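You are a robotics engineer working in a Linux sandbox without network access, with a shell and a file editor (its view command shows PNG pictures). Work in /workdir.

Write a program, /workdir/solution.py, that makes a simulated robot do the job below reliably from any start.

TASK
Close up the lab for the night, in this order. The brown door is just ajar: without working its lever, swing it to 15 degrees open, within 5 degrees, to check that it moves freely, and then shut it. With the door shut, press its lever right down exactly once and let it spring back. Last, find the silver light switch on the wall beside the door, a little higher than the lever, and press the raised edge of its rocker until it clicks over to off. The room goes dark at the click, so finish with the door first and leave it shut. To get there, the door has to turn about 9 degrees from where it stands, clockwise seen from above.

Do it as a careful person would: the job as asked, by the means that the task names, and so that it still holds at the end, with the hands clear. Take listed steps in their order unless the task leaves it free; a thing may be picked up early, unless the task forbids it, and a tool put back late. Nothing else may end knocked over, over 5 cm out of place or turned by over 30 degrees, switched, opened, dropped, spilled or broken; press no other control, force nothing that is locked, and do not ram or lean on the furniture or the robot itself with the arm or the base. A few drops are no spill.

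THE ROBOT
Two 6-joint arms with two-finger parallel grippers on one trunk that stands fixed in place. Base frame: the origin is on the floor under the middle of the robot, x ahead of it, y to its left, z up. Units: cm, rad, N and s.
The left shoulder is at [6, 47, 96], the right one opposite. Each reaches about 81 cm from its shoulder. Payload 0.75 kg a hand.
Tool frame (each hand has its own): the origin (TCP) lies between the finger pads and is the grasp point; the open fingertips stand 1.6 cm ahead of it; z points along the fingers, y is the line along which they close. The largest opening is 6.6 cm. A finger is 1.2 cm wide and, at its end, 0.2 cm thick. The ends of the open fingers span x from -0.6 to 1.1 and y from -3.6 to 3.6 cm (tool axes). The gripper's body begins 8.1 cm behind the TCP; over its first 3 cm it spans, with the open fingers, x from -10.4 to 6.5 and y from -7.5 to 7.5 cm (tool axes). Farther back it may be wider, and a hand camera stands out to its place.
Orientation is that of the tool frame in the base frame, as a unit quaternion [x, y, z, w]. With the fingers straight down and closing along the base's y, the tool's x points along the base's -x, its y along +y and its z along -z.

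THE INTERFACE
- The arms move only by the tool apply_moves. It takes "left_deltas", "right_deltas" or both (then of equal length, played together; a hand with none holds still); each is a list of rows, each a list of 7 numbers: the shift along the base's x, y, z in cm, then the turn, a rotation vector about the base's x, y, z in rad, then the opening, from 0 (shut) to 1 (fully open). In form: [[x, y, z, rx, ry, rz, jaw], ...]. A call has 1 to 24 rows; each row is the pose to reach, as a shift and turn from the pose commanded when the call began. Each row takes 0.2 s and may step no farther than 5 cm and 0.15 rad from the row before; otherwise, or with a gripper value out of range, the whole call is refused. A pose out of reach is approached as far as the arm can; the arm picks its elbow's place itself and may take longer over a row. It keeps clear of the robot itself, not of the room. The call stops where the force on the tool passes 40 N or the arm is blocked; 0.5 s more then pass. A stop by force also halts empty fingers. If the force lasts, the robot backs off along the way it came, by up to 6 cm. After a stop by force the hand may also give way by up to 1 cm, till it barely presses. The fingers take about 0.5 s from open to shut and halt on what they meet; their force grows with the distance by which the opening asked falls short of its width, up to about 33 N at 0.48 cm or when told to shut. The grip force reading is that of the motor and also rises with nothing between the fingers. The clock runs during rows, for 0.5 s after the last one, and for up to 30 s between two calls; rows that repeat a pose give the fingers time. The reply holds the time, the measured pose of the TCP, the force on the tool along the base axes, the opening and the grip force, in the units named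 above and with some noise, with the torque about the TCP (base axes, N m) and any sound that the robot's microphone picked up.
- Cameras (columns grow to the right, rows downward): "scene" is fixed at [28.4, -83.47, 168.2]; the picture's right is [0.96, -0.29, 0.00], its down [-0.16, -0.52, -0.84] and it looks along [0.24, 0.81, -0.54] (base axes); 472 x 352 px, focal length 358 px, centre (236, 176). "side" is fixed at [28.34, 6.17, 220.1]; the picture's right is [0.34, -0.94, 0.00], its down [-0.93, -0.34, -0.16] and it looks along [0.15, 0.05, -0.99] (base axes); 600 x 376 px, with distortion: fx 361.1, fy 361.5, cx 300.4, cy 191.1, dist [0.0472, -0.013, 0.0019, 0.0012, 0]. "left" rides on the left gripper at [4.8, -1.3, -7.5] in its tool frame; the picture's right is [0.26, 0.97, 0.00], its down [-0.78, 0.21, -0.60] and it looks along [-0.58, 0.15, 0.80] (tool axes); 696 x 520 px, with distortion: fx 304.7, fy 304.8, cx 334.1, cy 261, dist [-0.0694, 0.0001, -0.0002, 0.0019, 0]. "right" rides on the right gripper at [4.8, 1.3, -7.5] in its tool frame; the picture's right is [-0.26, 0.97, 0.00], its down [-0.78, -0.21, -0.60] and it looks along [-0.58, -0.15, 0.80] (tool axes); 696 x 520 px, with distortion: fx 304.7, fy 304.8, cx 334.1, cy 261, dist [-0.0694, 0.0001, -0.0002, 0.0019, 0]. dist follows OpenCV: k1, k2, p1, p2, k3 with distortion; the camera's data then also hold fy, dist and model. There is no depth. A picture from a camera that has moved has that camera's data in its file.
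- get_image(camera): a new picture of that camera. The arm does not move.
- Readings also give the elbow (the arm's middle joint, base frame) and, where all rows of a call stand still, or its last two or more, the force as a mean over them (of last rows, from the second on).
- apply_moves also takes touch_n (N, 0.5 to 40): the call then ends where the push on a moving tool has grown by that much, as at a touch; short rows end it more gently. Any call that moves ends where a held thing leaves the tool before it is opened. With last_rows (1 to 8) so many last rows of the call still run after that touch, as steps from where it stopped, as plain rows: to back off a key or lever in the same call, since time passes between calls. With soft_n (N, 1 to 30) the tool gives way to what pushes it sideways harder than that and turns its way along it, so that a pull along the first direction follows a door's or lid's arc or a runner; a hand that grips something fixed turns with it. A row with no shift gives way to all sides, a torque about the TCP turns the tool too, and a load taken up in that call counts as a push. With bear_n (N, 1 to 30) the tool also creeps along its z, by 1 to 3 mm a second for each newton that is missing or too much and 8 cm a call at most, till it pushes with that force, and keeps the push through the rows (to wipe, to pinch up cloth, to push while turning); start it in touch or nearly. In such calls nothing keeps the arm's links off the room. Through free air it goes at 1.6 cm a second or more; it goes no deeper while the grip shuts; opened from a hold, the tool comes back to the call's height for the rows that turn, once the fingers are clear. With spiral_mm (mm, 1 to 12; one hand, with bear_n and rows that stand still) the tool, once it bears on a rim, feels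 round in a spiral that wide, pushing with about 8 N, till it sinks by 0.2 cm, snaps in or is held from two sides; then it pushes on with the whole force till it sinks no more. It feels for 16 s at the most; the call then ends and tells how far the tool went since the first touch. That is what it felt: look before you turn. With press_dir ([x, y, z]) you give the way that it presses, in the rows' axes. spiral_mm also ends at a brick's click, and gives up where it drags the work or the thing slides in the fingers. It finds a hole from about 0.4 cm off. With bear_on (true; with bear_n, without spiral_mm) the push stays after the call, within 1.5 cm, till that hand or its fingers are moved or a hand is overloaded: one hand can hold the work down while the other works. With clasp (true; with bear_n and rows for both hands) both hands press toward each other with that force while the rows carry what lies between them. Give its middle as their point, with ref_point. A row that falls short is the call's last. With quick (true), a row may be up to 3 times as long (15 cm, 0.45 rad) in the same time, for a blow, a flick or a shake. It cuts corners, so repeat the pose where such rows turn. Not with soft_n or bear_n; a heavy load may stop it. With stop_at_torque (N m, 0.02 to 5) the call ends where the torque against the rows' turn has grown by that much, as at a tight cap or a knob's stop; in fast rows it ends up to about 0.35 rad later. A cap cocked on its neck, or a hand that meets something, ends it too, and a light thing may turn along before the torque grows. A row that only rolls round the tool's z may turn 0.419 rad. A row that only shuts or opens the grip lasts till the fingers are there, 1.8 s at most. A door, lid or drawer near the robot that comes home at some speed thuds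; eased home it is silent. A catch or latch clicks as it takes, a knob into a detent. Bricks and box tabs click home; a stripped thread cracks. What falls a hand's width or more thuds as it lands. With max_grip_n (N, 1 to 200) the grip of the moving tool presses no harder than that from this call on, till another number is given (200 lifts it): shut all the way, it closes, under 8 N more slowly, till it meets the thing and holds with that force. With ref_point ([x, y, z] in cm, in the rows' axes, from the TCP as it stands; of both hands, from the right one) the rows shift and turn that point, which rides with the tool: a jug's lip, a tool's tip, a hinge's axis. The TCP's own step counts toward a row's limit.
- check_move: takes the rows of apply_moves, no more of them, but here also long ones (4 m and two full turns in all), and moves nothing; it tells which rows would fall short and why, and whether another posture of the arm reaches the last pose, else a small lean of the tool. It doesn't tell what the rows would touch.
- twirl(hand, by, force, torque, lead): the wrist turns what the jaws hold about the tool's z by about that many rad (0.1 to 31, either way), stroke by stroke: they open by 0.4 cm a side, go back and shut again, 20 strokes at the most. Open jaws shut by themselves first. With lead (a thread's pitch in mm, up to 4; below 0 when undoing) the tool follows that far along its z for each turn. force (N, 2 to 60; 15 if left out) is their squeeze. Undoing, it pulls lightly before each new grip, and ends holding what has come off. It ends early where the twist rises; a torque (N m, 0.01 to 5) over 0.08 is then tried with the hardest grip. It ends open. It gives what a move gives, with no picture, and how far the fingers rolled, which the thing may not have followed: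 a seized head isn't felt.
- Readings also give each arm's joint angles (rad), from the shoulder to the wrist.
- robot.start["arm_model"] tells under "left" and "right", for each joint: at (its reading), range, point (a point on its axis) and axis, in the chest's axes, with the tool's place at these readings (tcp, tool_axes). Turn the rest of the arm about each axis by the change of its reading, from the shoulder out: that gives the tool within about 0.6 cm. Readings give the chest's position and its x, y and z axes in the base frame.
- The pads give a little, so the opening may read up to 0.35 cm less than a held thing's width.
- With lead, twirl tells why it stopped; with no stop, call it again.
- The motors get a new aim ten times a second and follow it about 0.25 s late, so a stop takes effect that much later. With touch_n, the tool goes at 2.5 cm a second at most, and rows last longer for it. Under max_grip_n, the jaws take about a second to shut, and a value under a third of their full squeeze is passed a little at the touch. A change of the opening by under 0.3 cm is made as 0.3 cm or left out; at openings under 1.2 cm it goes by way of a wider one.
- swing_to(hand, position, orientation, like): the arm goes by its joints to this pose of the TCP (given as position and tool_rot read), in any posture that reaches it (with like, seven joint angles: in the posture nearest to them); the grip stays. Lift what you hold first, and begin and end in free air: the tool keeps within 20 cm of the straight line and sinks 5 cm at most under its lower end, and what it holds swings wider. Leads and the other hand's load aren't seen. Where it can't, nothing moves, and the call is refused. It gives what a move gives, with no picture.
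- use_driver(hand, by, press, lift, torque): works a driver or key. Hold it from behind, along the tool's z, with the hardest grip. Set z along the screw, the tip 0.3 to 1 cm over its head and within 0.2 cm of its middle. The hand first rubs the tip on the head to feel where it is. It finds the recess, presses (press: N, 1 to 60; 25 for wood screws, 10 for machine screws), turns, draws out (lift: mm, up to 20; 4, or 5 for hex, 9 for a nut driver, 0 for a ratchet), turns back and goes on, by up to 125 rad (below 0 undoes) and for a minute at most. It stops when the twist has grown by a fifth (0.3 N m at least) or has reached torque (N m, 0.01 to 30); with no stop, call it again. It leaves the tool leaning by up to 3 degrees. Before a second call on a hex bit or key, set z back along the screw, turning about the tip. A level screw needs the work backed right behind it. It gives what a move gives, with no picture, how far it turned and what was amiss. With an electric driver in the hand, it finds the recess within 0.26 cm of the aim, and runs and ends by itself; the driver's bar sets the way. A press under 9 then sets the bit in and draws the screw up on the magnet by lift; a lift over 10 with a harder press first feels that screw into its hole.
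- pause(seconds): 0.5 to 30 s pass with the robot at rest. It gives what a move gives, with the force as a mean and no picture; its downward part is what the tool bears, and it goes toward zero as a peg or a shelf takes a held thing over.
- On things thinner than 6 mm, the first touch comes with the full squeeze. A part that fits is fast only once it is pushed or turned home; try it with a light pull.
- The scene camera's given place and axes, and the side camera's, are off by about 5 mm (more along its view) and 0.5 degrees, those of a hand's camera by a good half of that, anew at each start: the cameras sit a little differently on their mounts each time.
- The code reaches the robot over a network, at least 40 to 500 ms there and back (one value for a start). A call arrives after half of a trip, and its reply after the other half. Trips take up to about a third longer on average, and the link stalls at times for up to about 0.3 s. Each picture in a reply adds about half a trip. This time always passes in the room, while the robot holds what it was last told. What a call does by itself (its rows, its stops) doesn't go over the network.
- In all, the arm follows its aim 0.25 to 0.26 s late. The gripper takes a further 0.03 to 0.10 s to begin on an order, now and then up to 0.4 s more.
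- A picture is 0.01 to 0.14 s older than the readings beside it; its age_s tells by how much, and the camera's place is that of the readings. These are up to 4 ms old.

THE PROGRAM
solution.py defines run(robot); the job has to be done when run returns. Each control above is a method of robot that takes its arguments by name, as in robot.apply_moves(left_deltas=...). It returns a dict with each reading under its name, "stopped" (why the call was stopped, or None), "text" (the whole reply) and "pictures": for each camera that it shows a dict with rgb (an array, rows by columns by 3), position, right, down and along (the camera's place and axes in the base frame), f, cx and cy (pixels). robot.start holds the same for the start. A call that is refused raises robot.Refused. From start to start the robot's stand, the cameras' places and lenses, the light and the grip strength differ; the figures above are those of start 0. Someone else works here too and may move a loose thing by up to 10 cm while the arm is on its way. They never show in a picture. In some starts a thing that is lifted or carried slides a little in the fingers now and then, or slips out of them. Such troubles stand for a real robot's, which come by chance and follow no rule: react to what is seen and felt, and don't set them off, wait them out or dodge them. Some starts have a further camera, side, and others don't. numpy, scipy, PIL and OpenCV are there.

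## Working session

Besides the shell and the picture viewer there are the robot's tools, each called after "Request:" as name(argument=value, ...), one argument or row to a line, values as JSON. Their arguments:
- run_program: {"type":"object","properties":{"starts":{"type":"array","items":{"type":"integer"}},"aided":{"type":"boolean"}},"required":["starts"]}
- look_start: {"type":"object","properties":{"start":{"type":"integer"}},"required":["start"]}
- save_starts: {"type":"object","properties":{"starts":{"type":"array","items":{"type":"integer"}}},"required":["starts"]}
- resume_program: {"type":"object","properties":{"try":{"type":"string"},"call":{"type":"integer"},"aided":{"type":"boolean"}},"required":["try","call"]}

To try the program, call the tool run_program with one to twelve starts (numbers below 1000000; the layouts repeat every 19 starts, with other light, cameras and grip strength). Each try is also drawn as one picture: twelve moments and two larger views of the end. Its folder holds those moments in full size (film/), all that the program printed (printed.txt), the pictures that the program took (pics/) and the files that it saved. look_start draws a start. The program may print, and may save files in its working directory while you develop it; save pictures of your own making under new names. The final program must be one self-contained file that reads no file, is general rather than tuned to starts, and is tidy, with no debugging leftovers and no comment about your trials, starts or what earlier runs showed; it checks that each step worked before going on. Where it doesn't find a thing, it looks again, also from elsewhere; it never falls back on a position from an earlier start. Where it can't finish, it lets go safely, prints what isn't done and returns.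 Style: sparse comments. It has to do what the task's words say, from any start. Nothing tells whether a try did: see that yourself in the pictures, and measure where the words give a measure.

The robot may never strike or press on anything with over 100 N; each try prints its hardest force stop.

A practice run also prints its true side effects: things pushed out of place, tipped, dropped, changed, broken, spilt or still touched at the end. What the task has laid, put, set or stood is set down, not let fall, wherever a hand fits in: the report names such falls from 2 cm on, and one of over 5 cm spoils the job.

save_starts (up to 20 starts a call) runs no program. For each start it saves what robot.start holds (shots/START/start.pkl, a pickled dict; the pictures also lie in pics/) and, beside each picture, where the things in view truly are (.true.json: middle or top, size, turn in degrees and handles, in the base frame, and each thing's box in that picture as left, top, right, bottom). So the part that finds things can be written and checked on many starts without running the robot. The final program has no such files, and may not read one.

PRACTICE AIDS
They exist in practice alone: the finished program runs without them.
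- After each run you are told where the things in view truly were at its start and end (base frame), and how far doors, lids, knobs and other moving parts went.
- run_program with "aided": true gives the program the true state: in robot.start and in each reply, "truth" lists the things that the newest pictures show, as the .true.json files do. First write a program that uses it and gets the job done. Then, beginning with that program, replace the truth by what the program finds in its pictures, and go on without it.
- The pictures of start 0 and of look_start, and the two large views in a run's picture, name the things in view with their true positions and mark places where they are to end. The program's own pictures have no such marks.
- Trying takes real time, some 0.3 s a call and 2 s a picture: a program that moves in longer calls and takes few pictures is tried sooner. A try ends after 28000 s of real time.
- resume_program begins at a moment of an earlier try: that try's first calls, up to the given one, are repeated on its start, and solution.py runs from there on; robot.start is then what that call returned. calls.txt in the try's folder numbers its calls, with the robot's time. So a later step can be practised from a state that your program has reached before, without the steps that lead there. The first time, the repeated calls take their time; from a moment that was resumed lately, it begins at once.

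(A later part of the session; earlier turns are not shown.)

```bash
cd /workdir && cat solution.py
```

```text
"""Close up the lab: try the door, shut it, press its lever once, switch the light off."""
from contextlib import suppress
from itertools import chain

import cv2
import numpy as np
from scipy.ndimage import map_coordinates, maximum_filter1d, uniform_filter
from scipy.spatial.transform import Rotation as Rot

# The job, in degrees.
OPEN_ANGLE, OPENING_TURN = 15.0, 9.0
AJAR = OPEN_ANGLE - OPENING_TURN

# The fittings, in cm. Their axes: x into the door or wall, y to the left, z up; the origin
# is where the lever's spindle leaves the door's face, or the middle of the switch plate's face.
PLATE_HALF_WIDTH, PLATE_BOTTOM, PLATE_TOP = 2.1, -9.45, 5.8
BAR = np.array([[-6.15, 2.3, 0.0], [-6.25, 6.3, 0.0], [-5.8, 11.0, -0.75]])
BAR_RADIUS = 0.7
LATCH_STROKE = 1.5  # degrees of the door, from meeting the strike to shut
LEVER_STROKE = 40.0
SWITCH_HALF, ROCKER_HALF_WIDTH, ROCKER_HALF_HEIGHT, ROCKER_PROUD = 4.0, 2.13, 2.67, 0.67

# The hand, in cm from the TCP: the fingertips, where they begin to bear on the leaf, and the
# open upper pad's edge toward the spindle.
FINGERTIP, PUSH_REACH = 1.6, 1.2
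UPPER_PAD = np.array([0, -1.7, 2.9])

# The base frame, in cm: the box that is searched for the lever, and an x clear of the door.
X, Y, Z = np.eye(3)
SEARCHED = np.array([[45, -95, 65], [95, 20, 140]])
CLEAR_X = 42.0


class Trouble(Exception):
    """A step could not be done."""


def about(axis, degrees):
    return Rot.from_rotvec(np.radians(degrees) * axis)


def facing(pitch=0.0, roll=0.0):
    """Tool orientation with the fingers along x, tipped up by pitch and rolled about them."""
    return about(Y, -pitch) * about(X, roll) * Rot.from_matrix([[0, 0, 1], [0, 1, 0], [-1, 0, 0]])


DOOR_ROLL = -90
DOOR_TOOL, SWITCH_TOOL = facing(roll=DOOR_ROLL), facing(pitch=10)


class View:
    """A picture with its camera."""

    def __init__(self, picture):
        self.log = np.log(cv2.GaussianBlur(np.float32(picture["rgb"]), (0, 0), 0.8) + 8)
        self.grey = self.log.mean(axis=2)
        self.brown = self.log @ np.float32([1, -1.4, 0.4])
        self.place = np.array(picture["position"], float)
        self.axes = np.array([picture[k] for k in ("right", "down", "along")], float)
        self.focal = np.array([picture["f"], picture.get("fy", picture["f"])], float)
        self.centre = np.array([picture["cx"], picture["cy"]], float)
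        self.dist = np.array(picture.get("dist", np.zeros(5)), float)

    def project(self, points):
        c = (points - self.place) @ self.axes.T
        depth = np.maximum(c[..., 2], 1e-3)
        x, y = c[..., 0] / depth, c[..., 1] / depth
        r2 = np.minimum(x * x + y * y, 3.0)
        k1, k2, p1, p2, k3 = self.dist
        gain = 1 + r2 * (k1 + r2 * (k2 + r2 * k3)) + 2 * (p1 * y + p2 * x) * (r2 < 3.0)
        return np.stack([x * gain + p2 * r2, y * gain + p1 * r2], -1) * self.focal + self.centre

    def rays(self, pixels):
        flat = np.float64((pixels - self.centre) / self.focal).reshape(-1, 1, 2)
        xy = cv2.undistortPoints(flat, np.eye(3), self.dist)[:, 0]
        return np.c_[xy, np.ones(len(xy))] @ self.axes

    @staticmethod
    def sample(image, pixels):
        return map_coordinates(image, [pixels[..., 1], pixels[..., 0]], order=1, cval=np.nan)


def edge(a, b, across, count):
    """Rows of (point, direction along, direction across) on a straight edge."""
    a, b = np.array(a, float), np.array(b, float)
    points = a + np.linspace(0, 1, count)[:, None] * (b - a)
    along = (b - a) / np.linalg.norm(b - a)
    return np.stack([points, np.tile(along, (count, 1)), np.tile(across, (count, 1))], 1)


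def rectangle(half_width, low, high, count, depth=(0.0, 0.0), margin=0.4):
    """The edges of an upright rectangle; depth is the x of its lower and upper end."""
    sides = [edge([depth[0], s * half_width, low + margin],
                  [depth[1], s * half_width, high - margin], s * Y, count[0]) for s in (-1, 1)]
    ends = [edge([x, margin - half_width, z], [x, half_width - margin, z], s * Z, count[1])
            for s, x, z in ((-1, depth[0], low), (1, depth[1], high))]
    return sides + ends


def spot_lever(view):
    """Where the lever's spindle seems to be: a grey plate and bar with brown all round."""
    w, low, high = PLATE_HALF_WIDTH, PLATE_BOTTOM, PLATE_TOP
    heights = np.linspace(low + 0.7, high - 0.7, 7)
    grey = [[[0, s * (w - 0.7), z] for s in (-1, 1) for z in heights],
            [BAR[0] + t * (BAR[1] - BAR[0]) for t in (0.2, 0.6, 1.0)]]
    wood = [[[0, s * (w + 0.9), z] for z in heights if abs(z) > 2] for s in (-1, 1)]
    wood += [[[0, y, z] for y in (-1, 0, 1)] for z in (low - 0.9, high + 0.9)]
    brown = cv2.GaussianBlur(view.brown, (0, 0), 1.2)
    brown = np.clip((brown - np.percentile(brown, 92)) / 0.13 + 1.4, 0, 1)
    hollow = cv2.morphologyEx(brown, cv2.MORPH_BLACKHAT, np.ones((101, 101), np.uint8))
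    yaw = about(Z, -AJAR)

    def level(places, part):
        return view.sample(brown, view.project(places[:, None] + yaw.apply(part))).mean(axis=1)

    found = [np.zeros((1, 4))]
    for depth in 8 * 1.04 ** np.arange(85):
        stride = max(3, int(0.35 * view.focal[0] / depth))
        pixels = stride * np.argwhere(hollow[::stride, ::stride] > 0.4)[:, ::-1]
        if not len(pixels):
            continue
        places = view.place + depth * view.rays(pixels) - (low + high) / 2 * Z
        places = places[np.all((places > SEARCHED[0]) & (places < SEARCHED[1]), axis=1)]
        plate, bar = (level(places, part) for part in grey)
        around = np.array([level(places, part) for part in wood])
        score = (around.min(axis=0) + around.mean(axis=0)) / 2 - 0.8 * plate - 0.2 * bar
        found.append(np.c_[places, score][score > 0.4])
    places, score = np.hsplit(np.concatenate(found), [3])
    if score.max() < 0.5:
        return None
    return np.median(places[score[:, 0] > score.max() - 0.04], axis=0)


def spot_switch(view, corner, yaw, width, height):
    """Where a square plate seems to be on the bare wall above and to the left of corner."""
    cell = 0.25
    z, y = np.mgrid[0:height:cell, 0:width:cell]
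    wall = corner + y[..., None] * about(Z, yaw).apply(Y) + z[..., None] * Z
    grey = view.sample(view.grey, view.project(wall))
    unseen = np.isnan(grey)
    dz, dy = (np.nan_to_num(np.tanh(np.abs(g) / 0.03)) for g in np.gradient(grey))

    def box(image, tall, wide, up=0.0, left=0.0):
        mean = uniform_filter(image, (round(tall / cell) | 1, round(wide / cell) | 1))
        return np.roll(mean, (-round(up / cell), -round(left / cell)), (0, 1))

    sides = np.array([box(dy, 7, 1.5, left=s * SWITCH_HALF) for s in (-1, 1)]
                     + [box(dz, 1.5, 7, up=s * SWITCH_HALF) for s in (-1, 1)])
    busy = np.maximum(dy, dz)
    ring = (box(busy, 19, 19) * 19 ** 2 - box(busy, 14, 14) * 14 ** 2) / (19 ** 2 - 14 ** 2)
    score = (sides.min(axis=0) + sides.mean(axis=0)) / 2 - 1.5 * ring
    score[uniform_filter(np.float32(unseen), round(9 / cell), mode="constant", cval=1) > 0.01] = -1
    best = np.unravel_index(np.argmax(score), score.shape)
    return wall[best] if score[best] > 0.15 else None


class Tracker:
    """Fits a thing's edges in hand pictures, together with the error of the hand's readings.

    state: the thing's origin (0:3) and yaw (3), the hand's lasting tilt (4:7), its further
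    tilt (7:10) and shift (10:13) in the newest picture, and then the thing's own measures.
    passing: the spread of those entries that are new with each picture.
    """
    searches = ()

    def __init__(self, origin, yaw, own=(), own_lasting=(), own_passing=()):
        self.state = np.r_[origin, yaw, np.zeros(9), own]
        self.cov = np.diag(np.r_[[5.0] * 3, [4.0] * 4, np.zeros(6), own_lasting] ** 2)
        self.passing = np.r_[np.zeros(7), [0.5] * 3, [0.2] * 3, own_passing]

    def pose(self, state):
        return state[:3], about(Z, state[3])

    @staticmethod
    def tilt(state):
        return Rot.from_rotvec(np.radians(state[4:7] + state[7:10]))

    def seeming(self, state, points, tcp):
        """Where the thing's points seem to lie, going by the readings."""
        origin, axes = self.pose(state)
        shifted = origin + axes.apply(points) - state[10:13]
        return tcp + self.tilt(state).apply(shifted - tcp, inverse=True)

    def target(self, point, tool, state=None):
        """The readings at which the hand is at this point and orientation of the thing."""
        state = self.state if state is None else state
        origin, axes = self.pose(state)
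        return origin + axes.apply(point) - state[10:13], self.tilt(state).inv() * axes * tool

    def local(self, tcp):
        origin, axes = self.pose(self.state)
        return axes.apply(tcp + self.state[10:13] - origin, inverse=True)

    def prior(self):
        return np.r_[self.state[:7], np.zeros(6), self.state[13:]]

    def fit(self, view, tcp, seen_at, offset):
        """Score, state and covariance, if the edges fit. The search begins this offset from the
        prior state, shifted so that the origin seems to be at seen_at."""
        prior = self.prior()
        lasting = self.passing == 0
        firmness = np.linalg.inv(self.cov * np.outer(lasting, lasting) + np.diag(self.passing ** 2))
        state = prior + offset
        state[10:13] = self.tilt(state).apply(self.seeming(state, np.zeros(3), tcp) - seen_at)

        def pixels(s, shift=(0.0, 0.0)):
            rows = np.concatenate(self.edges(s))
            points = rows[:, 0] + shift[0] * rows[:, 1] + shift[1] * rows[:, 2]
            return view.project(self.seeming(s, points, tcp))

        for reach in self.searches:
            at = pixels(state)
            along = pixels(state, (0.1, 0)) - at
            normal = along[:, ::-1] * [1, -1] / (np.linalg.norm(along, axis=1)[:, None] + 1e-9)
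            normal *= np.sign(np.sum(normal * (pixels(state, (0, 0.1)) - at), axis=1))[:, None]
            steps = np.arange(-reach, reach + 0.1, 0.5)
            line = at[:, None] + steps[:, None] * normal[:, None]
            contrast = np.nan_to_num(self.contrast(view, line, normal[:, None]))
            found = at + steps[contrast.argmax(axis=1)][:, None] * normal
            strength = contrast.max(axis=1)
            clear = strength > 1

            def misses(s):
                return np.sum((pixels(s) - found) * normal, axis=1)

            for _ in range(3):
                miss = misses(state)
                nudges = 0.01 * np.eye(len(state))
                slope = np.array([misses(state + nudge) - miss for nudge in nudges]).T / 0.01
                weight = clear / (1 + (miss / max(1.2, reach / 3)) ** 2) / 1.5 ** 2
                information = firmness + slope.T @ (weight[:, None] * slope)
                state = state - np.linalg.solve(
                    information, slope.T @ (weight * miss) + firmness @ (state - prior))
        miss = misses(state)
        fits = clear & (np.abs(miss) < 2)
        parts = np.split(fits, np.cumsum([len(e) for e in self.edges(state)])[:-1])
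        surprise = (state - prior) @ firmness @ (state - prior)
        score = np.mean(np.tanh(strength / 5) / (1 + (miss / 2) ** 2)) - surprise / 200
        if fits.mean() < 0.6 or min(part.mean() for part in parts[:5]) < 0.3 or surprise > 60:
            return None
        return score, state, np.linalg.inv(information)

    def take_best(self, view, tcp, guesses):
        """Takes in the best fit from these guesses; tells whether there was one."""
        fits = list(filter(None, (self.fit(view, tcp, *guess) for guess in guesses)))
        if fits:
            _, self.state, self.cov = max(fits, key=lambda fit: fit[0])
        return bool(fits)


class Door(Tracker):
    """Its own measures are the way from spindle to hinge, its turn and the lever's."""
    searches = (30, 20, 10, 5, 3)

    def __init__(self, spindle):
        super().__init__(spindle, -AJAR, [75, 0, 0], [10, 0, 0], [0, 0.01, 15])

    radius = property(lambda self: self.state[13])
    turn = property(lambda self: self.state[14])
    lever = property(lambda self: self.state[15])

    def pose(self, state):
        axes = about(Z, state[3] - state[14])
        hinge = state[:3] + about(Z, state[3]).apply(state[13] * Y)
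        return hinge - axes.apply(state[13] * Y), axes

    def turned(self, turn):
        return np.r_[self.state[:14], turn, 0.0]

    def prior(self):
        return np.r_[super().prior()[:15], 0.0]

    def edges(self, state):
        parts = rectangle(PLATE_HALF_WIDTH, PLATE_BOTTOM, PLATE_TOP, (24, 8))
        parts[1] = parts[1][np.abs(parts[1][:, 0, 2]) > 1.8]
        bar = np.concatenate([edge(a + s * BAR_RADIUS * Z, b + s * BAR_RADIUS * Z, s * Z, 6)
                              for a, b in zip(BAR, BAR[1:]) for s in (-1, 1)])
        hinge_side = edge([0, state[13], -22], [0, state[13], 22], -Y, 16)
        return parts + [bar @ about(X, state[15]).as_matrix(), hinge_side]

    @staticmethod
    def contrast(view, pixels, normal):
        strip = pixels + np.multiply.outer([-4, -2, 0, 2, 4], normal[..., ::-1] * [1, -1])
        outside, inside = (view.sample(view.brown, strip + s * normal) for s in (1.5, -1.5))
        return (outside - inside).mean(axis=0) / 0.035

    def see(self, view, tcp):
        places = (spot_lever(view), self.seeming(self.state, np.zeros(3), tcp))
        yaw, lever = np.eye(len(self.state))[[3, 15]]
        offsets = (0.0, -5 * yaw, 5 * yaw, 14 * lever, 28 * lever)
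        guesses = [(place, offset) for place in places if place is not None for offset in offsets]
        if not self.take_best(view, tcp, guesses):
            return False
        self.passing[14] = 4.0  # the first picture defines turn 0
        return True


class Switch(Tracker):
    """Follows the plate; lean is how much farther the rocker's top stands out than its middle."""
    searches = (8, 6, 4, 3)

    def __init__(self, middle, yaw):
        super().__init__(middle, yaw)
        self.passing *= 2  # the arm's posture changes more between its pictures
        self.lean = 0.0

    def edges(self, state):
        return rectangle(SWITCH_HALF, -SWITCH_HALF, SWITCH_HALF, (14, 14))

    @staticmethod
    def contrast(view, pixels, normal):
        outside, inside = (np.exp(view.sample(view.grey, pixels + s * normal)) for s in (1, -1))
        drop = np.nan_to_num(inside - outside) / (0.02 * max(50, np.exp(np.median(view.grey))))
        # Capped, so that the innermost clear step wins: the underside makes a second one.
        return np.minimum(drop, 5) * (drop == maximum_filter1d(drop, 7))

    def rocker_match(self, view, tcp, lean):
        rows = np.concatenate(rectangle(ROCKER_HALF_WIDTH, -ROCKER_HALF_HEIGHT, ROCKER_HALF_HEIGHT,
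                                        (8, 12), (lean - ROCKER_PROUD, -lean - ROCKER_PROUD)))
        points = (self.seeming(self.state, rows[:, 0] + s * rows[:, 2], tcp) for s in (0.08, -0.08))
        outside, inside = (view.sample(view.grey, view.project(p)) for p in points)
        return np.nansum(np.tanh(np.abs(inside - outside) / 0.15))

    def see(self, view, tcp):
        places = [self.seeming(self.state, np.zeros(3), tcp)]
        corner = places[0] - about(Z, self.state[3]).apply([0, 18, 18])
        middle = spot_switch(view, corner, self.state[3], 36, 36)
        if middle is not None:
            places += [view.place + scale * (middle - view.place) for scale in (0.87, 1, 1.15)]
        if not self.take_best(view, tcp, [(place, 0.0) for place in places]):
            return False
        leans = np.linspace(-0.5, 0.5, 21)
        self.lean = max(leans, key=lambda lean: self.rocker_match(view, tcp, lean))
        return True

class Hand:
    """One arm with its gripper and camera, and its latest readings."""

    def __init__(self, robot, side):
        self.robot, self.side, self.reply = robot, side, robot.start
        self.jaw, self.raised = 1.0, False

    def reading(self, name):
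        return np.array(self.reply[f"{self.side}_{name}"], float)

    position = property(lambda self: self.reading("position"))
    orientation = property(lambda self: Rot.from_quat(self.reading("tool_rot")))

    def look(self):
        return View(self.robot.get_image(camera=self.side)["pictures"][self.side])

    def play(self, rows, **options):
        """Runs rows of shift and turn; tells whether the call was stopped."""
        rows = [[*map(float, row), self.jaw] for row in rows]
        self.reply = self.robot.apply_moves(**{f"{self.side}_deltas": rows}, **options)
        return bool(self.reply["stopped"])

    def shift(self, way, turn=(0, 0, 0), step=2.5, **options):
        count = np.ceil(max(np.linalg.norm(way) / step, np.linalg.norm(turn) / 0.1))
        count = int(np.clip(count, 1, 24))
        return self.play([np.r_[way, turn] * (k + 1) / count for k in range(count)], **options)

    def goto(self, position, orientation, step=2.5):
        for _ in range(3):
            self.shift(position - self.position,
                       (orientation * self.orientation.inv()).as_rotvec(), step)
            if np.linalg.norm(position - self.position) < 3:
                return
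        raise Trouble(f"the {self.side} hand can't get to {np.round(position)}")

    def set_jaw(self, jaw):
        self.jaw = jaw
        self.play(np.zeros((4, 6)))

    def face_forward(self, roll):
        """Swings from fingers down to fingers level, by the joints: the wrist passes straight."""
        place = self.position + [12, 0, -8]
        posture = [0.0, -0.3, 0.0, 2.4, 0.0, -0.5, float(np.radians(roll))]
        self.reply = self.robot.swing_to(hand=self.side, position=place.tolist(), like=posture,
                                         orientation=facing(roll=roll).as_quat().tolist())
        self.raised = True

    def withdraw(self):
        """Lets go and draws straight back to where the door can't be touched."""
        if self.raised:
            if self.jaw == 0:
                self.set_jaw(1.0)
            self.shift(min(0.0, CLEAR_X - self.position[0]) * X)


def inspect(hand, thing, point, tool):
    """Measures the thing from this point in front of it, or else from farther back."""
    for aside in ([0, 0, 0], [-3, -2, -1], [-6, 2, 2], [-9, -4, -3]):
        hand.goto(*thing.target(np.add(point, aside), tool))
        if thing.see(hand.look(), hand.position):
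            return
    raise Trouble(f"lost sight of the {type(thing).__name__.lower()}")


def fixed_views(robot):
    cameras = [camera for camera in ("scene", "side") if camera in robot.start["pictures"]]
    return (View(robot.get_image(camera=camera)["pictures"][camera]) for camera in cameras)


def viewpoints(hand, hints, offset):
    """Places to search from: in front of what other pictures show, then all round."""
    here = hand.position
    yield from (np.r_[here[0], hint[1:] + offset] for hint in hints if hint is not None)
    yield from (here + [0, y, z] for z in (-4, -14, 6) for y in (0, -12, 12))


def sightings(hand, places, tool, spot, track, approach):
    """Searches from these places; yields a tracker whenever closer looks agree with the first."""
    for place in places:
        with suppress(Trouble):
            hand.goto(place, tool)
            view = hand.look()
            origin = spot(view)
            if origin is not None and (thing := track(origin)).see(view, hand.position):
                for point in approach:
                    inspect(hand, thing, point, tool)
                yield thing


def find_door(hand):
    views = chain([View(hand.robot.start["pictures"][hand.side])], fixed_views(hand.robot))
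    hand.face_forward(DOOR_ROLL)
    places = viewpoints(hand, map(spot_lever, views), [-5, 0])
    for door in sightings(hand, places, DOOR_TOOL, spot_lever, Door, [[-20, 0, 0]]):
        return door
    raise Trouble("the door's lever was not found")


def open_door(hand, door):
    """Pulls the door along its arc by the root of the lever, where a pull can't turn it."""
    tool = facing(roll=DOOR_ROLL + 2)
    grip = np.array([BAR[0, 0], 1.6, 0.2])
    for _ in range(4):
        inspect(hand, door, [-16, 0, 0], tool)
        inspect(hand, door, [-12.5, 0.5, 0], tool)
        for gap in (3, 0):
            hand.goto(*door.target(grip - gap * X, tool), step=1.5)
        hand.set_jaw(0.0)
        if BAR_RADIUS < hand.reading("gripper_width") < 3.5 * BAR_RADIUS:
            turns = np.linspace(door.turn, OPENING_TURN + 0.5, 25)
            arc = np.array([door.target(grip, tool, door.turned(turn))[0] for turn in turns])
            hand.play(np.c_[arc - arc[0], np.outer(np.radians(turns[0] - turns), Z)][1:])
            door.state = door.turned(OPENING_TURN)
        hand.set_jaw(1.0)
        hand.shift(hand.orientation.apply(-6 * Z), step=1.5)
        inspect(hand, door, [-15, 0, 0], tool)
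        if abs(door.turn - OPENING_TURN) < 2.5:
            return
    raise Trouble(f"the door stands at {AJAR + door.turn:.0f} degrees")


def push_door(hand, door):
    """Pushes the leaf above the lever up to the strike, feels that, and presses the latch home."""
    def pose(turn, gap=0.0):
        return door.target([-PUSH_REACH - gap, 0, PLATE_TOP + 4.5], DOOR_TOOL, door.turned(turn))

    ahead = door.pose(door.turned(-AJAR))[1].apply(X)
    resisting = min(door.turn, LATCH_STROKE - AJAR)
    hand.jaw = 0.05
    for gap in (12, 6, 3):
        hand.goto(*pose(door.turn, gap))
    hand.goto(*pose(resisting, 1.0), step=0.75)
    hand.shift(2 * ahead, step=0.08, touch_n=7)
    felt = hand.position @ ahead + np.radians(resisting + AJAR) * door.radius
    home = min(felt, pose(-AJAR)[0] @ ahead + 0.5)

    def way_left():
        return max(0.0, home - hand.position @ ahead)

    # The latch's bevel gives only to a brisk push; the last bit is eased home.
    for _ in range(3):
        if way_left() > 1.0:
            hand.shift((way_left() + 0.5) * ahead)
    hand.shift((way_left() + 1.0) * ahead, step=0.1)
    door.state = door.turned(-AJAR)
    hand.shift(-12 * ahead)
    hand.jaw = 1.0


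def shut_door(hand, door):
    """Pushes till the door is home and the lever is level, which it is only with the latch out."""
    pushes = 0
    while door.turn > LATCH_STROKE / 2 - AJAR or abs(door.lever) > 5:
        if pushes == 6:
            raise Trouble("the latch does not take")
        push_door(hand, door)
        inspect(hand, door, [-15, 0, 0], DOOR_TOOL)
        pushes += 1


def press_lever(hand, door):
    """Bears on the bar with the upper finger till the lever meets its stop, then lets it up."""
    def angle():
        _, y, z = door.local(hand.position) + UPPER_PAD
        return np.degrees(np.arctan2(-z, y) + np.arcsin(min(1, BAR_RADIUS / np.hypot(y, z))))

    around = np.array([BAR[1, 0] + 0.3, 7.2, 0.0])
    for gap in (10, 6, 3, 0):
        hand.goto(*door.target(around - gap * X, DOOR_TOOL), step=1.5)
    ahead = door.pose(door.state)[1].apply(X)
    down = 0.04 * ahead - Z  # leaning in keeps the unlatched door home
    hand.shift(3 * down, step=0.6)
    angles, unloaded = [angle()], hand.reading("ft_force")[2]
    for _ in range(14):
        blocked = hand.shift(0.9 * down, step=0.45) or hand.reading("ft_force")[2] > unloaded + 20
        angles.append(angle())
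        at_stop = angles[-1] > LEVER_STROKE - 10 and (blocked or np.ptp(angles[-3:]) < 3)
        if at_stop or blocked or angles[-1] > LEVER_STROKE + 20:
            break
    for _ in range(5):
        below = -door.local(hand.position)[2]
        if below > 1.2:
            hand.shift((below - 0.5) * Z, step=1.0)
    hand.shift(-7 * ahead, step=1.5)
    inspect(hand, door, [-15, 0, 0], DOOR_TOOL)
    shut_door(hand, door)
    if not at_stop:
        raise Trouble("the lever's stop was not felt")


def find_switch(hand, door):
    """Sightings of the switch on the wall beyond the hinge, in the plane of the shut door."""
    spindle, axes = door.pose(door.state)
    yaw = door.state[3] - door.turn

    def spot(view):
        return spot_switch(view, spindle + axes.apply([-1.5, door.radius, -5]), yaw, 70, 50)

    hand.face_forward(0)
    places = viewpoints(hand, map(spot, fixed_views(hand.robot)), [0, -12])
    approach = [[-21, 0, -6], [-14, 0, -2.5], [-9.5, 0, -0.5]]
    return sightings(hand, places, SWITCH_TOOL, spot, lambda middle: Switch(middle, yaw), approach)


def switch_off(hand, door):
    """Presses the rocker's raised end with the shut fingertips till the room is dark."""
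    switches = (switch for switch in find_switch(hand, door) if abs(switch.lean) > 0.1)
    trouble = "the light switch was not found"
    for force, switch in zip((8, 12, 16, 20), switches):
        lit = np.median(hand.look().grey)
        raised_end = [-ROCKER_PROUD, 0, 0.3 + np.copysign(1.7, switch.lean)]
        touching = raised_end - SWITCH_TOOL.apply(FINGERTIP * Z)
        ahead = switch.pose(switch.state)[1].apply(X)
        hand.set_jaw(0.03)
        for gap in (5.5, 3.5, 1.6):
            hand.goto(*switch.target(touching - gap * X, SWITCH_TOOL), step=1.0)
        for _ in range(2):
            if hand.shift(1.5 * ahead, step=0.08, touch_n=force):
                break
        hand.shift(-7 * ahead)
        hand.set_jaw(1.0)
        if np.median(hand.look().grey) < lit - 1:
            return
        trouble = "the rocker does not click over"
    raise Trouble(trouble)


def run(robot):
    right, left = Hand(robot, "right"), Hand(robot, "left")
    to_do = ["swing the door open", "shut the door", "press the lever", "switch the light off"]
    try:
        door = find_door(right)
        for step in (open_door, shut_door, press_lever):
            step(right, door)
            to_do.pop(0)
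        right.withdraw()
        switch_off(left, door)
        left.withdraw()
        print("Done.")
    except (Trouble, robot.Refused) as trouble:
        print(f"Stopped, as {trouble}. Not done: {', '.join(to_do)}.")
        for hand in (right, left):
            with suppress(robot.Refused):
                hand.withdraw()
```

View /workdir/runs/021_start4010/film.png

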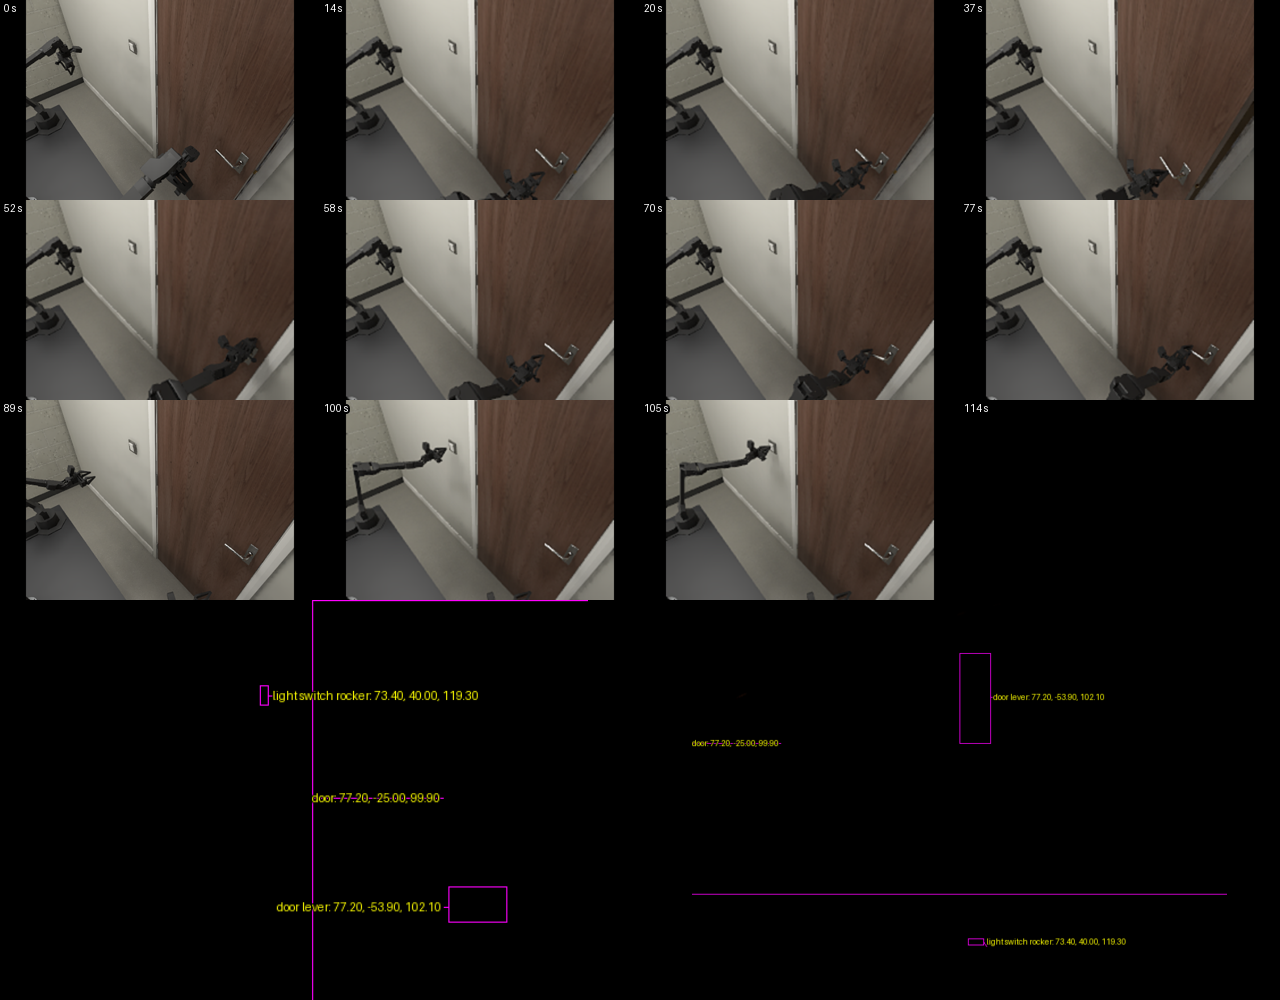

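```bash
cd /workdir && cmp solution.py runs/021_start4010/solution.py && echo same; for d in runs/021_start40*; do echo "== $d: $(cat $d/printed.txt | tr '\n' ' ')"; done; cat runs/021_start4010/calls.txt | cut -c1-200 | head -120; cat mk.sh
```

```text
same
== runs/021_start4000: Done. 
== runs/021_start4001: Done. 
== runs/021_start4002: Done. 
== runs/021_start4003: Done. 
== runs/021_start4004: Done. 
== runs/021_start4005: Done. 
== runs/021_start4006: Done. 
== runs/021_start4007: Done. 
== runs/021_start4008: Done. 
== runs/021_start4009: Done. 
== runs/021_start4010: Done. 
== runs/021_start4011: Done. 
1 3.6 s swing_to
2 6.2 s apply_moves
3 6.3 s get_image
4 10.7 s apply_moves
5 10.7 s get_image
6 13.8 s apply_moves
7 13.9 s get_image
8 17.1 s apply_moves
9 17.2 s get_image
10 20.4 s apply_moves
11 21.4 s apply_moves
12 23.2 s apply_moves
13 28.6 s apply_moves
14 31.0 s apply_moves
15 32.4 s apply_moves
16 33.4 s apply_moves
17 33.5 s get_image
18 37.1 s apply_moves
19 38.3 s apply_moves
20 39.3 s apply_moves
21 45.1 s apply_moves
22 46.3 s apply_moves
23 47.3 s apply_moves
24 51.8 s apply_moves
25 53.3 s apply_moves
26 54.9 s apply_moves
27 55.0 s get_image
28 58.4 s apply_moves
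29 59.6 s apply_moves
30 60.8 s apply_moves
31 61.8 s apply_moves
32 63.6 s apply_moves
33 64.8 s apply_moves
34 65.9 s apply_moves
35 67.1 s apply_moves
36 68.3 s apply_moves
37 69.5 s apply_moves
38 70.7 s apply_moves
39 71.9 s apply_moves
40 73.1 s apply_moves
41 74.3 s apply_moves
42 76.7 s apply_moves
43 78.0 s apply_moves
44 79.6 s apply_moves
45 81.0 s apply_moves
46 81.1 s get_image
47 85.1 s apply_moves
48 88.7 s swing_to
49 88.8 s get_image
50 90.2 s apply_moves
51 90.3 s get_image
52 92.1 s apply_moves
53 92.2 s get_image
54 93.8 s apply_moves
55 93.9 s get_image
56 95.2 s apply_moves
57 95.3 s get_image
58 95.6 s get_image
59 97.4 s apply_moves
60 98.8 s apply_moves
61 100.0 s apply_moves
62 101.0 s apply_moves
63 105.4 s apply_moves
64 108.2 s apply_moves
65 109.6 s apply_moves
66 111.4 s apply_moves
67 111.5 s get_image
68 114.1 s apply_moves
#!/bin/bash
cd /workdir; cat src/a_head.py src/b_vision.py src/c_task.py $1 > solution.py; python -m py_compile solution.py && rm -rf __pycache__
```

```bash
cd /workdir && cp solution.py solution_021.bak && printf '\n' >> src/b_vision.py && ./mk.sh && diff solution_021.bak solution.py; mv solution_021.bak src/; wc -l solution.py
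```

```text
335a336
> 
580 solution.py
```

Request:
run_program(
  starts=[5000,5001,5002,5003,5004,5005,5006,5007,5008,5009,5010,5011],
  aided=false,
)

```text
start 5000: the program ran to its end; ended at 116 s after 68 calls; force stops 1, the hardest at 40 N; side effects: none; picture: runs/022_start5000/film.png
truly, at the start (base frame, cm): door middle [73.1, -15.0, 99.9], turned to 6.0 degrees (shut 0.0, open 100.0); door lever middle [70.1, -43.7, 102.1], turned to -0.0 degrees (shut 0.0, open 40.0); light switch rocker middle [73.4, 50.0, 119.3], turned to 7.0 degrees (shut -7.0, open 7.0)
truly, at the end (base frame, cm): door middle [77.2, -15.0, 99.9], turned to 0.0 degrees (shut 0.0, open 100.0); door lever middle [77.2, -43.9, 102.1], turned to -0.0 degrees (shut 0.0, open 40.0); light switch rocker middle [73.4, 50.0, 119.3], turned to -7.0 degrees (shut -7.0, open 7.0)
truly, parts that move: door turns from 0 (shut) to 100 (open) degrees: 6 at the start, 0 to 14.4 on the way, 0 at the end; door lever turns from 0 (shut) to 40 (open) degrees: -0 at the start, -0 to 40 on the way, -0 at the end; light switch rocker turns from -7 (shut) to 7 (open) degrees: 7 at the start, -7 to 7 on the way, -7 at the end
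Done.

start 5001: the program ran to its end; ended at 114 s after 67 calls; force stops 1, the hardest at 40 N; side effects: none; picture: runs/022_start5001/film.png
truly, at the start (base frame, cm): door middle [73.1, -25.0, 99.9], turned to 6.0 degrees (shut 0.0, open 100.0); door lever middle [70.1, -53.7, 102.1], turned to -0.0 degrees (shut 0.0, open 40.0); light switch rocker middle [73.4, 40.0, 119.3], turned to 7.0 degrees (shut -7.0, open 7.0)
truly, at the end (base frame, cm): door middle [77.2, -25.0, 99.9], turned to 0.0 degrees (shut 0.0, open 100.0); door lever middle [77.2, -53.9, 102.1], turned to -0.0 degrees (shut 0.0, open 40.0); light switch rocker middle [73.4, 40.0, 119.3], turned to -7.0 degrees (shut -7.0, open 7.0)
truly, parts that move: door turns from 0 (shut) to 100 (open) degrees: 6 at the start, -0 to 14.6 on the way, 0 at the end; door lever turns from 0 (shut) to 40 (open) degrees: -0 at the start, -0 to 40 on the way, -0 at the end; light switch rocker turns from -7 (shut) to 7 (open) degrees: 7 at the start, -7 to 7 on the way, -7 at the end
Done.

start 5002: the program ran to its end; ended at 155 s after 86 calls; force stops 1, the hardest at 40 N; side effects: none; picture: runs/022_start5002/film.png
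truly, at the start (base frame, cm): door middle [73.1, -20.0, 99.9], turned to 6.0 degrees (shut 0.0, open 100.0); door lever middle [70.1, -48.7, 102.1], turned to -0.0 degrees (shut 0.0, open 40.0); light switch rocker middle [73.4, 45.0, 119.3], turned to 7.0 degrees (shut -7.0, open 7.0)
truly, at the end (base frame, cm): door middle [77.2, -20.0, 99.9], turned to 0.0 degrees (shut 0.0, open 100.0); door lever middle [77.2, -48.9, 102.1], turned to -0.0 degrees (shut 0.0, open 40.0); light switch rocker middle [73.4, 45.0, 119.3], turned to -7.0 degrees (shut -7.0, open 7.0)
truly, parts that move: door turns from 0 (shut) to 100 (open) degrees: 6 at the start, -0 to 14.3 on the way, 0 at the end; door lever turns from 0 (shut) to 40 (open) degrees: -0 at the start, -0 to 40 on the way, -0 at the end; light switch rocker turns from -7 (shut) to 7 (open) degrees: 7 at the start, -7 to 7 on the way, -7 at the end
Done.

start 5003: the program ran to its end; ended at 112 s after 68 calls; force stops 1, the hardest at 40 N; side effects: none; picture: runs/022_start5003/film.png
truly, at the start (base frame, cm): door middle [73.1, -15.0, 99.9], turned to 6.0 degrees (shut 0.0, open 100.0); door lever middle [70.1, -43.7, 102.1], turned to -0.0 degrees (shut 0.0, open 40.0); light switch rocker middle [73.4, 50.0, 119.3], turned to 7.0 degrees (shut -7.0, open 7.0)
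truly, at the end (base frame, cm): door middle [77.2, -15.0, 99.9], turned to 0.0 degrees (shut 0.0, open 100.0); door lever middle [77.2, -43.9, 102.1], turned to -0.0 degrees (shut 0.0, open 40.0); light switch rocker middle [73.4, 50.0, 119.3], turned to -7.0 degrees (shut -7.0, open 7.0)
truly, parts that move: door turns from 0 (shut) to 100 (open) degrees: 6 at the start, 0 to 14.4 on the way, 0 at the end; door lever turns from 0 (shut) to 40 (open) degrees: -0 at the start, -0 to 40 on the way, -0 at the end; light switch rocker turns from -7 (shut) to 7 (open) degrees: 7 at the start, -7 to 7 on the way, -7 at the end
Done.

start 5004: the program ran to its end; ended at 134 s after 68 calls; force stops 1, the hardest at 40 N; side effects: none; picture: runs/022_start5004/film.png
truly, at the start (base frame, cm): door middle [73.1, -25.0, 99.9], turned to 6.0 degrees (shut 0.0, open 100.0); door lever middle [70.1, -53.7, 102.1], turned to -0.0 degrees (shut 0.0, open 40.0); light switch rocker middle [73.4, 40.0, 119.3], turned to 7.0 degrees (shut -7.0, open 7.0)
truly, at the end (base frame, cm): door middle [77.2, -25.0, 99.9], turned to 0.0 degrees (shut 0.0, open 100.0); door lever middle [77.2, -53.9, 102.1], turned to -0.0 degrees (shut 0.0, open 40.0); light switch rocker middle [73.4, 40.0, 119.3], turned to -7.0 degrees (shut -7.0, open 7.0)
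truly, parts that move: door turns from 0 (shut) to 100 (open) degrees: 6 at the start, -0 to 14.4 on the way, 0 at the end; door lever turns from 0 (shut) to 40 (open) degrees: -0 at the start, -0 to 40 on the way, -0 at the end; light switch rocker turns from -7 (shut) to 7 (open) degrees: 7 at the start, -7 to 7 on the way, -7 at the end
Done.

start 5005: the program ran to its end; ended at 112 s after 68 calls; force stops 1, the hardest at 40 N; side effects: none; picture: runs/022_start5005/film.png
truly, at the start (base frame, cm): door middle [73.1, -20.0, 99.9], turned to 6.0 degrees (shut 0.0, open 100.0); door lever middle [70.1, -48.7, 102.1], turned to -0.0 degrees (shut 0.0, open 40.0); light switch rocker middle [73.4, 45.0, 119.3], turned to 7.0 degrees (shut -7.0, open 7.0)
truly, at the end (base frame, cm): door middle [77.2, -20.0, 99.9], turned to -0.0 degrees (shut 0.0, open 100.0); door lever middle [77.2, -48.9, 102.1], turned to -0.0 degrees (shut 0.0, open 40.0); light switch rocker middle [73.4, 45.0, 119.3], turned to -7.0 degrees (shut -7.0, open 7.0)
truly, parts that move: door turns from 0 (shut) to 100 (open) degrees: 6 at the start, -0 to 14.4 on the way, -0 at the end; door lever turns from 0 (shut) to 40 (open) degrees: -0 at the start, -0 to 40 on the way, -0 at the end; light switch rocker turns from -7 (shut) to 7 (open) degrees: 7 at the start, -7 to 7 on the way, -7 at the end
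Done.

start 5006: the program ran to its end; ended at 118 s after 68 calls; force stops 1, the hardest at 40 N; side effects: none; picture: runs/022_start5006/film.png
truly, at the start (base frame, cm): door middle [73.1, -25.0, 99.9], turned to 6.0 degrees (shut 0.0, open 100.0); door lever middle [70.1, -53.7, 102.1], turned to -0.0 degrees (shut 0.0, open 40.0); light switch rocker middle [73.4, 40.0, 119.3], turned to 7.0 degrees (shut -7.0, open 7.0)
truly, at the end (base frame, cm): door middle [77.2, -25.0, 99.9], turned to 0.0 degrees (shut 0.0, open 100.0); door lever middle [77.2, -53.9, 102.1], turned to -0.0 degrees (shut 0.0, open 40.0); light switch rocker middle [73.4, 40.0, 119.3], turned to -7.0 degrees (shut -7.0, open 7.0)
truly, parts that move: door turns from 0 (shut) to 100 (open) degrees: 6 at the start, -0 to 14.6 on the way, 0 at the end; door lever turns from 0 (shut) to 40 (open) degrees: -0 at the start, -0 to 40 on the way, -0 at the end; light switch rocker turns from -7 (shut) to 7 (open) degrees: 7 at the start, -7 to 7 on the way, -7 at the end
Done.

start 5007: the program ran to its end; ended at 140 s after 87 calls; force stops 2, the hardest at 40 N; side effects: none; picture: runs/022_start5007/film.png
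truly, at the start (base frame, cm): door middle [73.1, -20.0, 99.9], turned to 6.0 degrees (shut 0.0, open 100.0); door lever middle [70.1, -48.7, 102.1], turned to -0.0 degrees (shut 0.0, open 40.0); light switch rocker middle [73.4, 45.0, 119.3], turned to 7.0 degrees (shut -7.0, open 7.0)
truly, at the end (base frame, cm): door middle [77.2, -20.0, 99.9], turned to -0.0 degrees (shut 0.0, open 100.0); door lever middle [77.2, -48.9, 102.1], turned to -0.0 degrees (shut 0.0, open 40.0); light switch rocker middle [73.4, 45.0, 119.3], turned to -7.0 degrees (shut -7.0, open 7.0)
truly, parts that move: door turns from 0 (shut) to 100 (open) degrees: 6 at the start, -0 to 14.5 on the way, -0 at the end; door lever turns from 0 (shut) to 40 (open) degrees: -0 at the start, -0 to 40 on the way, -0 at the end; light switch rocker turns from -7 (shut) to 7 (open) degrees: 7 at the start, -7 to 7 on the way, -7 at the end
Done.

start 5008: the program ran to its end; ended at 122 s after 69 calls; force stops 1, the hardest at 40 N; side effects: none; picture: runs/022_start5008/film.png
truly, at the start (base frame, cm): door middle [73.1, -20.0, 99.9], turned to 6.0 degrees (shut 0.0, open 100.0); door lever middle [70.1, -48.7, 102.1], turned to -0.0 degrees (shut 0.0, open 40.0); light switch rocker middle [73.4, 45.0, 119.3], turned to 7.0 degrees (shut -7.0, open 7.0)
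truly, at the end (base frame, cm): door middle [77.2, -20.0, 99.9], turned to -0.0 degrees (shut 0.0, open 100.0); door lever middle [77.2, -48.9, 102.1], turned to -0.0 degrees (shut 0.0, open 40.0); light switch rocker middle [73.4, 45.0, 119.3], turned to -7.0 degrees (shut -7.0, open 7.0)
truly, parts that move: door turns from 0 (shut) to 100 (open) degrees: 6 at the start, -0 to 14.5 on the way, -0 at the end; door lever turns from 0 (shut) to 40 (open) degrees: -0 at the start, -0 to 40 on the way, -0 at the end; light switch rocker turns from -7 (shut) to 7 (open) degrees: 7 at the start, -7 to 7 on the way, -7 at the end
Done.

start 5009: the program ran to its end; ended at 138 s after 67 calls; force stops 1, the hardest at 40 N; side effects: none; picture: runs/022_start5009/film.png
truly, at the start (base frame, cm): door middle [73.1, -20.0, 99.9], turned to 6.0 degrees (shut 0.0, open 100.0); door lever middle [70.1, -48.7, 102.1], turned to -0.0 degrees (shut 0.0, open 40.0); light switch rocker middle [73.4, 45.0, 119.3], turned to 7.0 degrees (shut -7.0, open 7.0)
truly, at the end (base frame, cm): door middle [77.2, -20.0, 99.9], turned to 0.0 degrees (shut 0.0, open 100.0); door lever middle [77.2, -48.9, 102.1], turned to -0.0 degrees (shut 0.0, open 40.0); light switch rocker middle [73.4, 45.0, 119.3], turned to -7.0 degrees (shut -7.0, open 7.0)
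truly, parts that move: door turns from 0 (shut) to 100 (open) degrees: 6 at the start, -0 to 14.1 on the way, 0 at the end; door lever turns from 0 (shut) to 40 (open) degrees: -0 at the start, -0 to 40 on the way, -0 at the end; light switch rocker turns from -7 (shut) to 7 (open) degrees: 7 at the start, -7 to 7 on the way, -7 at the end
Done.

start 5010: the program ran to its end; ended at 117 s after 69 calls; force stops 2, the hardest at 40 N; side effects: none; picture: runs/022_start5010/film.png
truly, at the start (base frame, cm): door middle [73.1, -20.0, 99.9], turned to 6.0 degrees (shut 0.0, open 100.0); door lever middle [70.1, -48.7, 102.1], turned to -0.0 degrees (shut 0.0, open 40.0); light switch rocker middle [73.4, 45.0, 119.3], turned to 7.0 degrees (shut -7.0, open 7.0)
truly, at the end (base frame, cm): door middle [77.2, -20.0, 99.9], turned to 0.0 degrees (shut 0.0, open 100.0); door lever middle [77.2, -48.9, 102.1], turned to -0.0 degrees (shut 0.0, open 40.0); light switch rocker middle [73.4, 45.0, 119.3], turned to -7.0 degrees (shut -7.0, open 7.0)
truly, parts that move: door turns from 0 (shut) to 100 (open) degrees: 6 at the start, -0 to 14.5 on the way, 0 at the end; door lever turns from 0 (shut) to 40 (open) degrees: -0 at the start, -0 to 40 on the way, -0 at the end; light switch rocker turns from -7 (shut) to 7 (open) degrees: 7 at the start, -7 to 7 on the way, -7 at the end
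Done.

start 5011: the program ran to its end; ended at 122 s after 66 calls; force stops 1, the hardest at 40 N; side effects: none; picture: runs/022_start5011/film.png
truly, at the start (base frame, cm): door middle [73.1, -20.0, 99.9], turned to 6.0 degrees (shut 0.0, open 100.0); door lever middle [70.1, -48.7, 102.1], turned to -0.0 degrees (shut 0.0, open 40.0); light switch rocker middle [73.4, 45.0, 119.3], turned to 7.0 degrees (shut -7.0, open 7.0)
truly, at the end (base frame, cm): door middle [77.2, -20.0, 99.9], turned to 0.0 degrees (shut 0.0, open 100.0); door lever middle [77.2, -48.9, 102.1], turned to -0.0 degrees (shut 0.0, open 40.0); light switch rocker middle [73.4, 45.0, 119.3], turned to -7.0 degrees (shut -7.0, open 7.0)
truly, parts that move: door turns from 0 (shut) to 100 (open) degrees: 6 at the start, 0 to 14.1 on the way, 0 at the end; door lever turns from 0 (shut) to 40 (open) degrees: -0 at the start, -0 to 40 on the way, -0 at the end; light switch rocker turns from -7 (shut) to 7 (open) degrees: 7 at the start, -7 to 7 on the way, -7 at the end
Done.
```

```bash
cd /workdir && for s in 5002 5007 5000; do awk '{printf "%s:%s:%s ", $1,$2,substr($4,1,3)}' runs/022_start$s/calls.txt; echo; echo; ls runs/022_start$s/pics | grep png | tr '\n' ' '; echo; echo; done; for d in runs/021_start40*; do echo -n "$(basename $d):$(wc -l < $d/calls.txt) "; done
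```

```text
1:3.7:swi 2:6.4:app 3:6.6:get 4:11.1:app 5:11.4:get 6:15.1:app 7:15.3:get 8:18.9:app 9:19.2:get 10:23.2:app 11:24.4:app 12:26.4:app 13:32.0:app 14:34.2:app 15:35.7:app 16:36.9:app 17:37.2:get 18:41.6:app 19:43.0:app 20:44.2:app 21:49.9:app 22:53.3:app 23:54.4:app 24:59.0:app 25:60.7:app 26:62.3:app 27:62.5:get 28:66.5:app 29:67.8:app 30:69.3:app 31:70.4:app 32:72.4:app 33:73.7:app 34:75.1:app 35:76.5:app 36:77.8:app 37:79.2:app 38:80.6:app 39:82.0:app 40:83.3:app 41:85.8:app 42:87.3:app 43:89.2:app 44:90.9:app 45:91.2:get 46:96.1:app 47:99.9:swi 48:100.2:get 49:101.8:app 50:102.0:get 51:104.1:app 52:104.4:get 53:106.2:app 54:106.5:get 55:108.0:app 56:108.2:get 57:108.8:get 58:110.9:app 59:112.5:app 60:113.7:app 61:114.8:app 62:119.4:app 63:121.3:app 64:122.7:app 65:124.6:app 66:124.9:get 67:125.3:get 68:128.4:app 69:128.7:get 70:130.8:app 71:131.1:get 72:132.9:app 73:133.2:get 74:134.8:app 75:135.0:get 76:135.6:get 77:137.7:app 78:139.3:app 79:140.7:app 80:141.8:app 81:146.4:app 82:148.2:app 83:149.6:app 84:151.6:app 85:151.9:get 86:154.9:app 

000_left.png 000_right.png 000_scene.png 000_side.png 004_right.png 006_right.png 009_right.png 012_right.png 022_right.png 036_right.png 059_right.png 063_scene.png 065_left.png 067_left.png 070_left.png 072_left.png 073_left.png 084_left.png 085_side.png 088_left.png 090_left.png 092_left.png 094_left.png 095_left.png 106_left.png 

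1:3.7:swi 2:5.5:app 3:5.6:get 4:9.7:app 5:9.8:get 6:13.1:app 7:13.2:get 8:16.4:app 9:16.6:get 10:19.9:app 11:21.2:app 12:23.0:app 13:28.5:app 14:30.8:app 15:32.2:app 16:33.4:app 17:33.5:get 18:37.2:app 19:38.5:app 20:39.6:app 21:45.0:app 22:47.5:app 23:48.5:app 24:52.8:app 25:54.4:app 26:55.9:app 27:56.1:get 28:59.7:app 29:61.0:app 30:62.2:app 31:63.5:app 32:65.3:app 33:66.6:app 34:67.8:app 35:69.1:app 36:70.3:app 37:71.6:app 38:72.8:app 39:74.1:app 40:75.3:app 41:77.6:app 42:79.0:app 43:79.9:app 44:81.6:app 45:83.0:app 46:83.2:get 47:87.2:app 48:90.9:swi 49:91.0:get 50:92.5:app 51:92.6:get 52:94.5:app 53:94.7:get 54:96.4:app 55:96.5:get 56:97.8:app 57:98.0:get 58:98.4:get 59:100.5:app 60:101.8:app 61:103.1:app 62:104.1:app 63:108.6:app 64:109.8:app 65:111.3:app 66:113.1:app 67:113.3:get 68:113.5:get 69:116.5:app 70:116.6:get 71:118.5:app 72:118.7:get 73:120.4:app 74:120.5:get 75:121.8:app 76:122.0:get 77:122.4:get 78:124.3:app 79:125.6:app 80:126.8:app 81:127.9:app 82:132.3:app 83:133.6:app 84:134.9:app 85:136.7:app 86:136.9:get 87:139.6:app 

000_left.png 000_right.png 000_scene.png 000_side.png 004_right.png 006_right.png 009_right.png 011_right.png 021_right.png 035_right.png 059_right.png 063_scene.png 065_left.png 067_left.png 070_left.png 072_left.png 073_left.png 084_left.png 085_side.png 088_left.png 090_left.png 092_left.png 094_left.png 095_left.png 106_left.png 

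1:3.6:swi 2:5.7:app 3:5.8:get 4:10.3:app 5:10.4:get 6:13.7:app 7:13.8:get 8:17.2:app 9:17.3:get 10:21.1:app 11:22.1:app 12:23.9:app 13:29.3:app 14:31.1:app 15:32.8:app 16:33.8:app 17:33.9:get 18:38.0:app 19:39.2:app 20:40.2:app 21:45.6:app 22:50.0:app 23:50.9:app 24:55.1:app 25:56.7:app 26:58.3:app 27:58.4:get 28:62.4:app 29:63.6:app 30:64.8:app 31:65.8:app 32:67.6:app 33:68.8:app 34:70.0:app 35:71.2:app 36:72.4:app 37:73.6:app 38:74.8:app 39:76.0:app 40:77.2:app 41:79.4:app 42:80.8:app 43:81.8:app 44:83.4:app 45:84.8:app 46:84.9:get 47:89.0:app 48:92.6:swi 49:92.7:get 50:94.0:app 51:94.0:get 52:95.9:app 53:96.0:get 54:97.6:app 55:97.7:get 56:98.9:app 57:99.0:get 58:99.3:get 59:101.2:app 60:102.4:app 61:103.6:app 62:104.6:app 63:109.0:app 64:110.6:app 65:111.8:app 66:113.6:app 67:113.7:get 68:116.3:app 

000_left.png 000_right.png 000_scene.png 000_side.png 004_right.png 006_right.png 009_right.png 011_right.png 021_right.png 035_right.png 059_right.png 063_scene.png 065_left.png 067_left.png 069_left.png 072_left.png 073_left.png 084_left.png 

021_start4000:68 021_start4001:67 021_start4002:67 021_start4003:68 021_start4004:68 021_start4005:68 021_start4006:69 021_start4007:68 021_start4008:68 021_start4009:68 021_start4010:68 021_start4011:67 
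```

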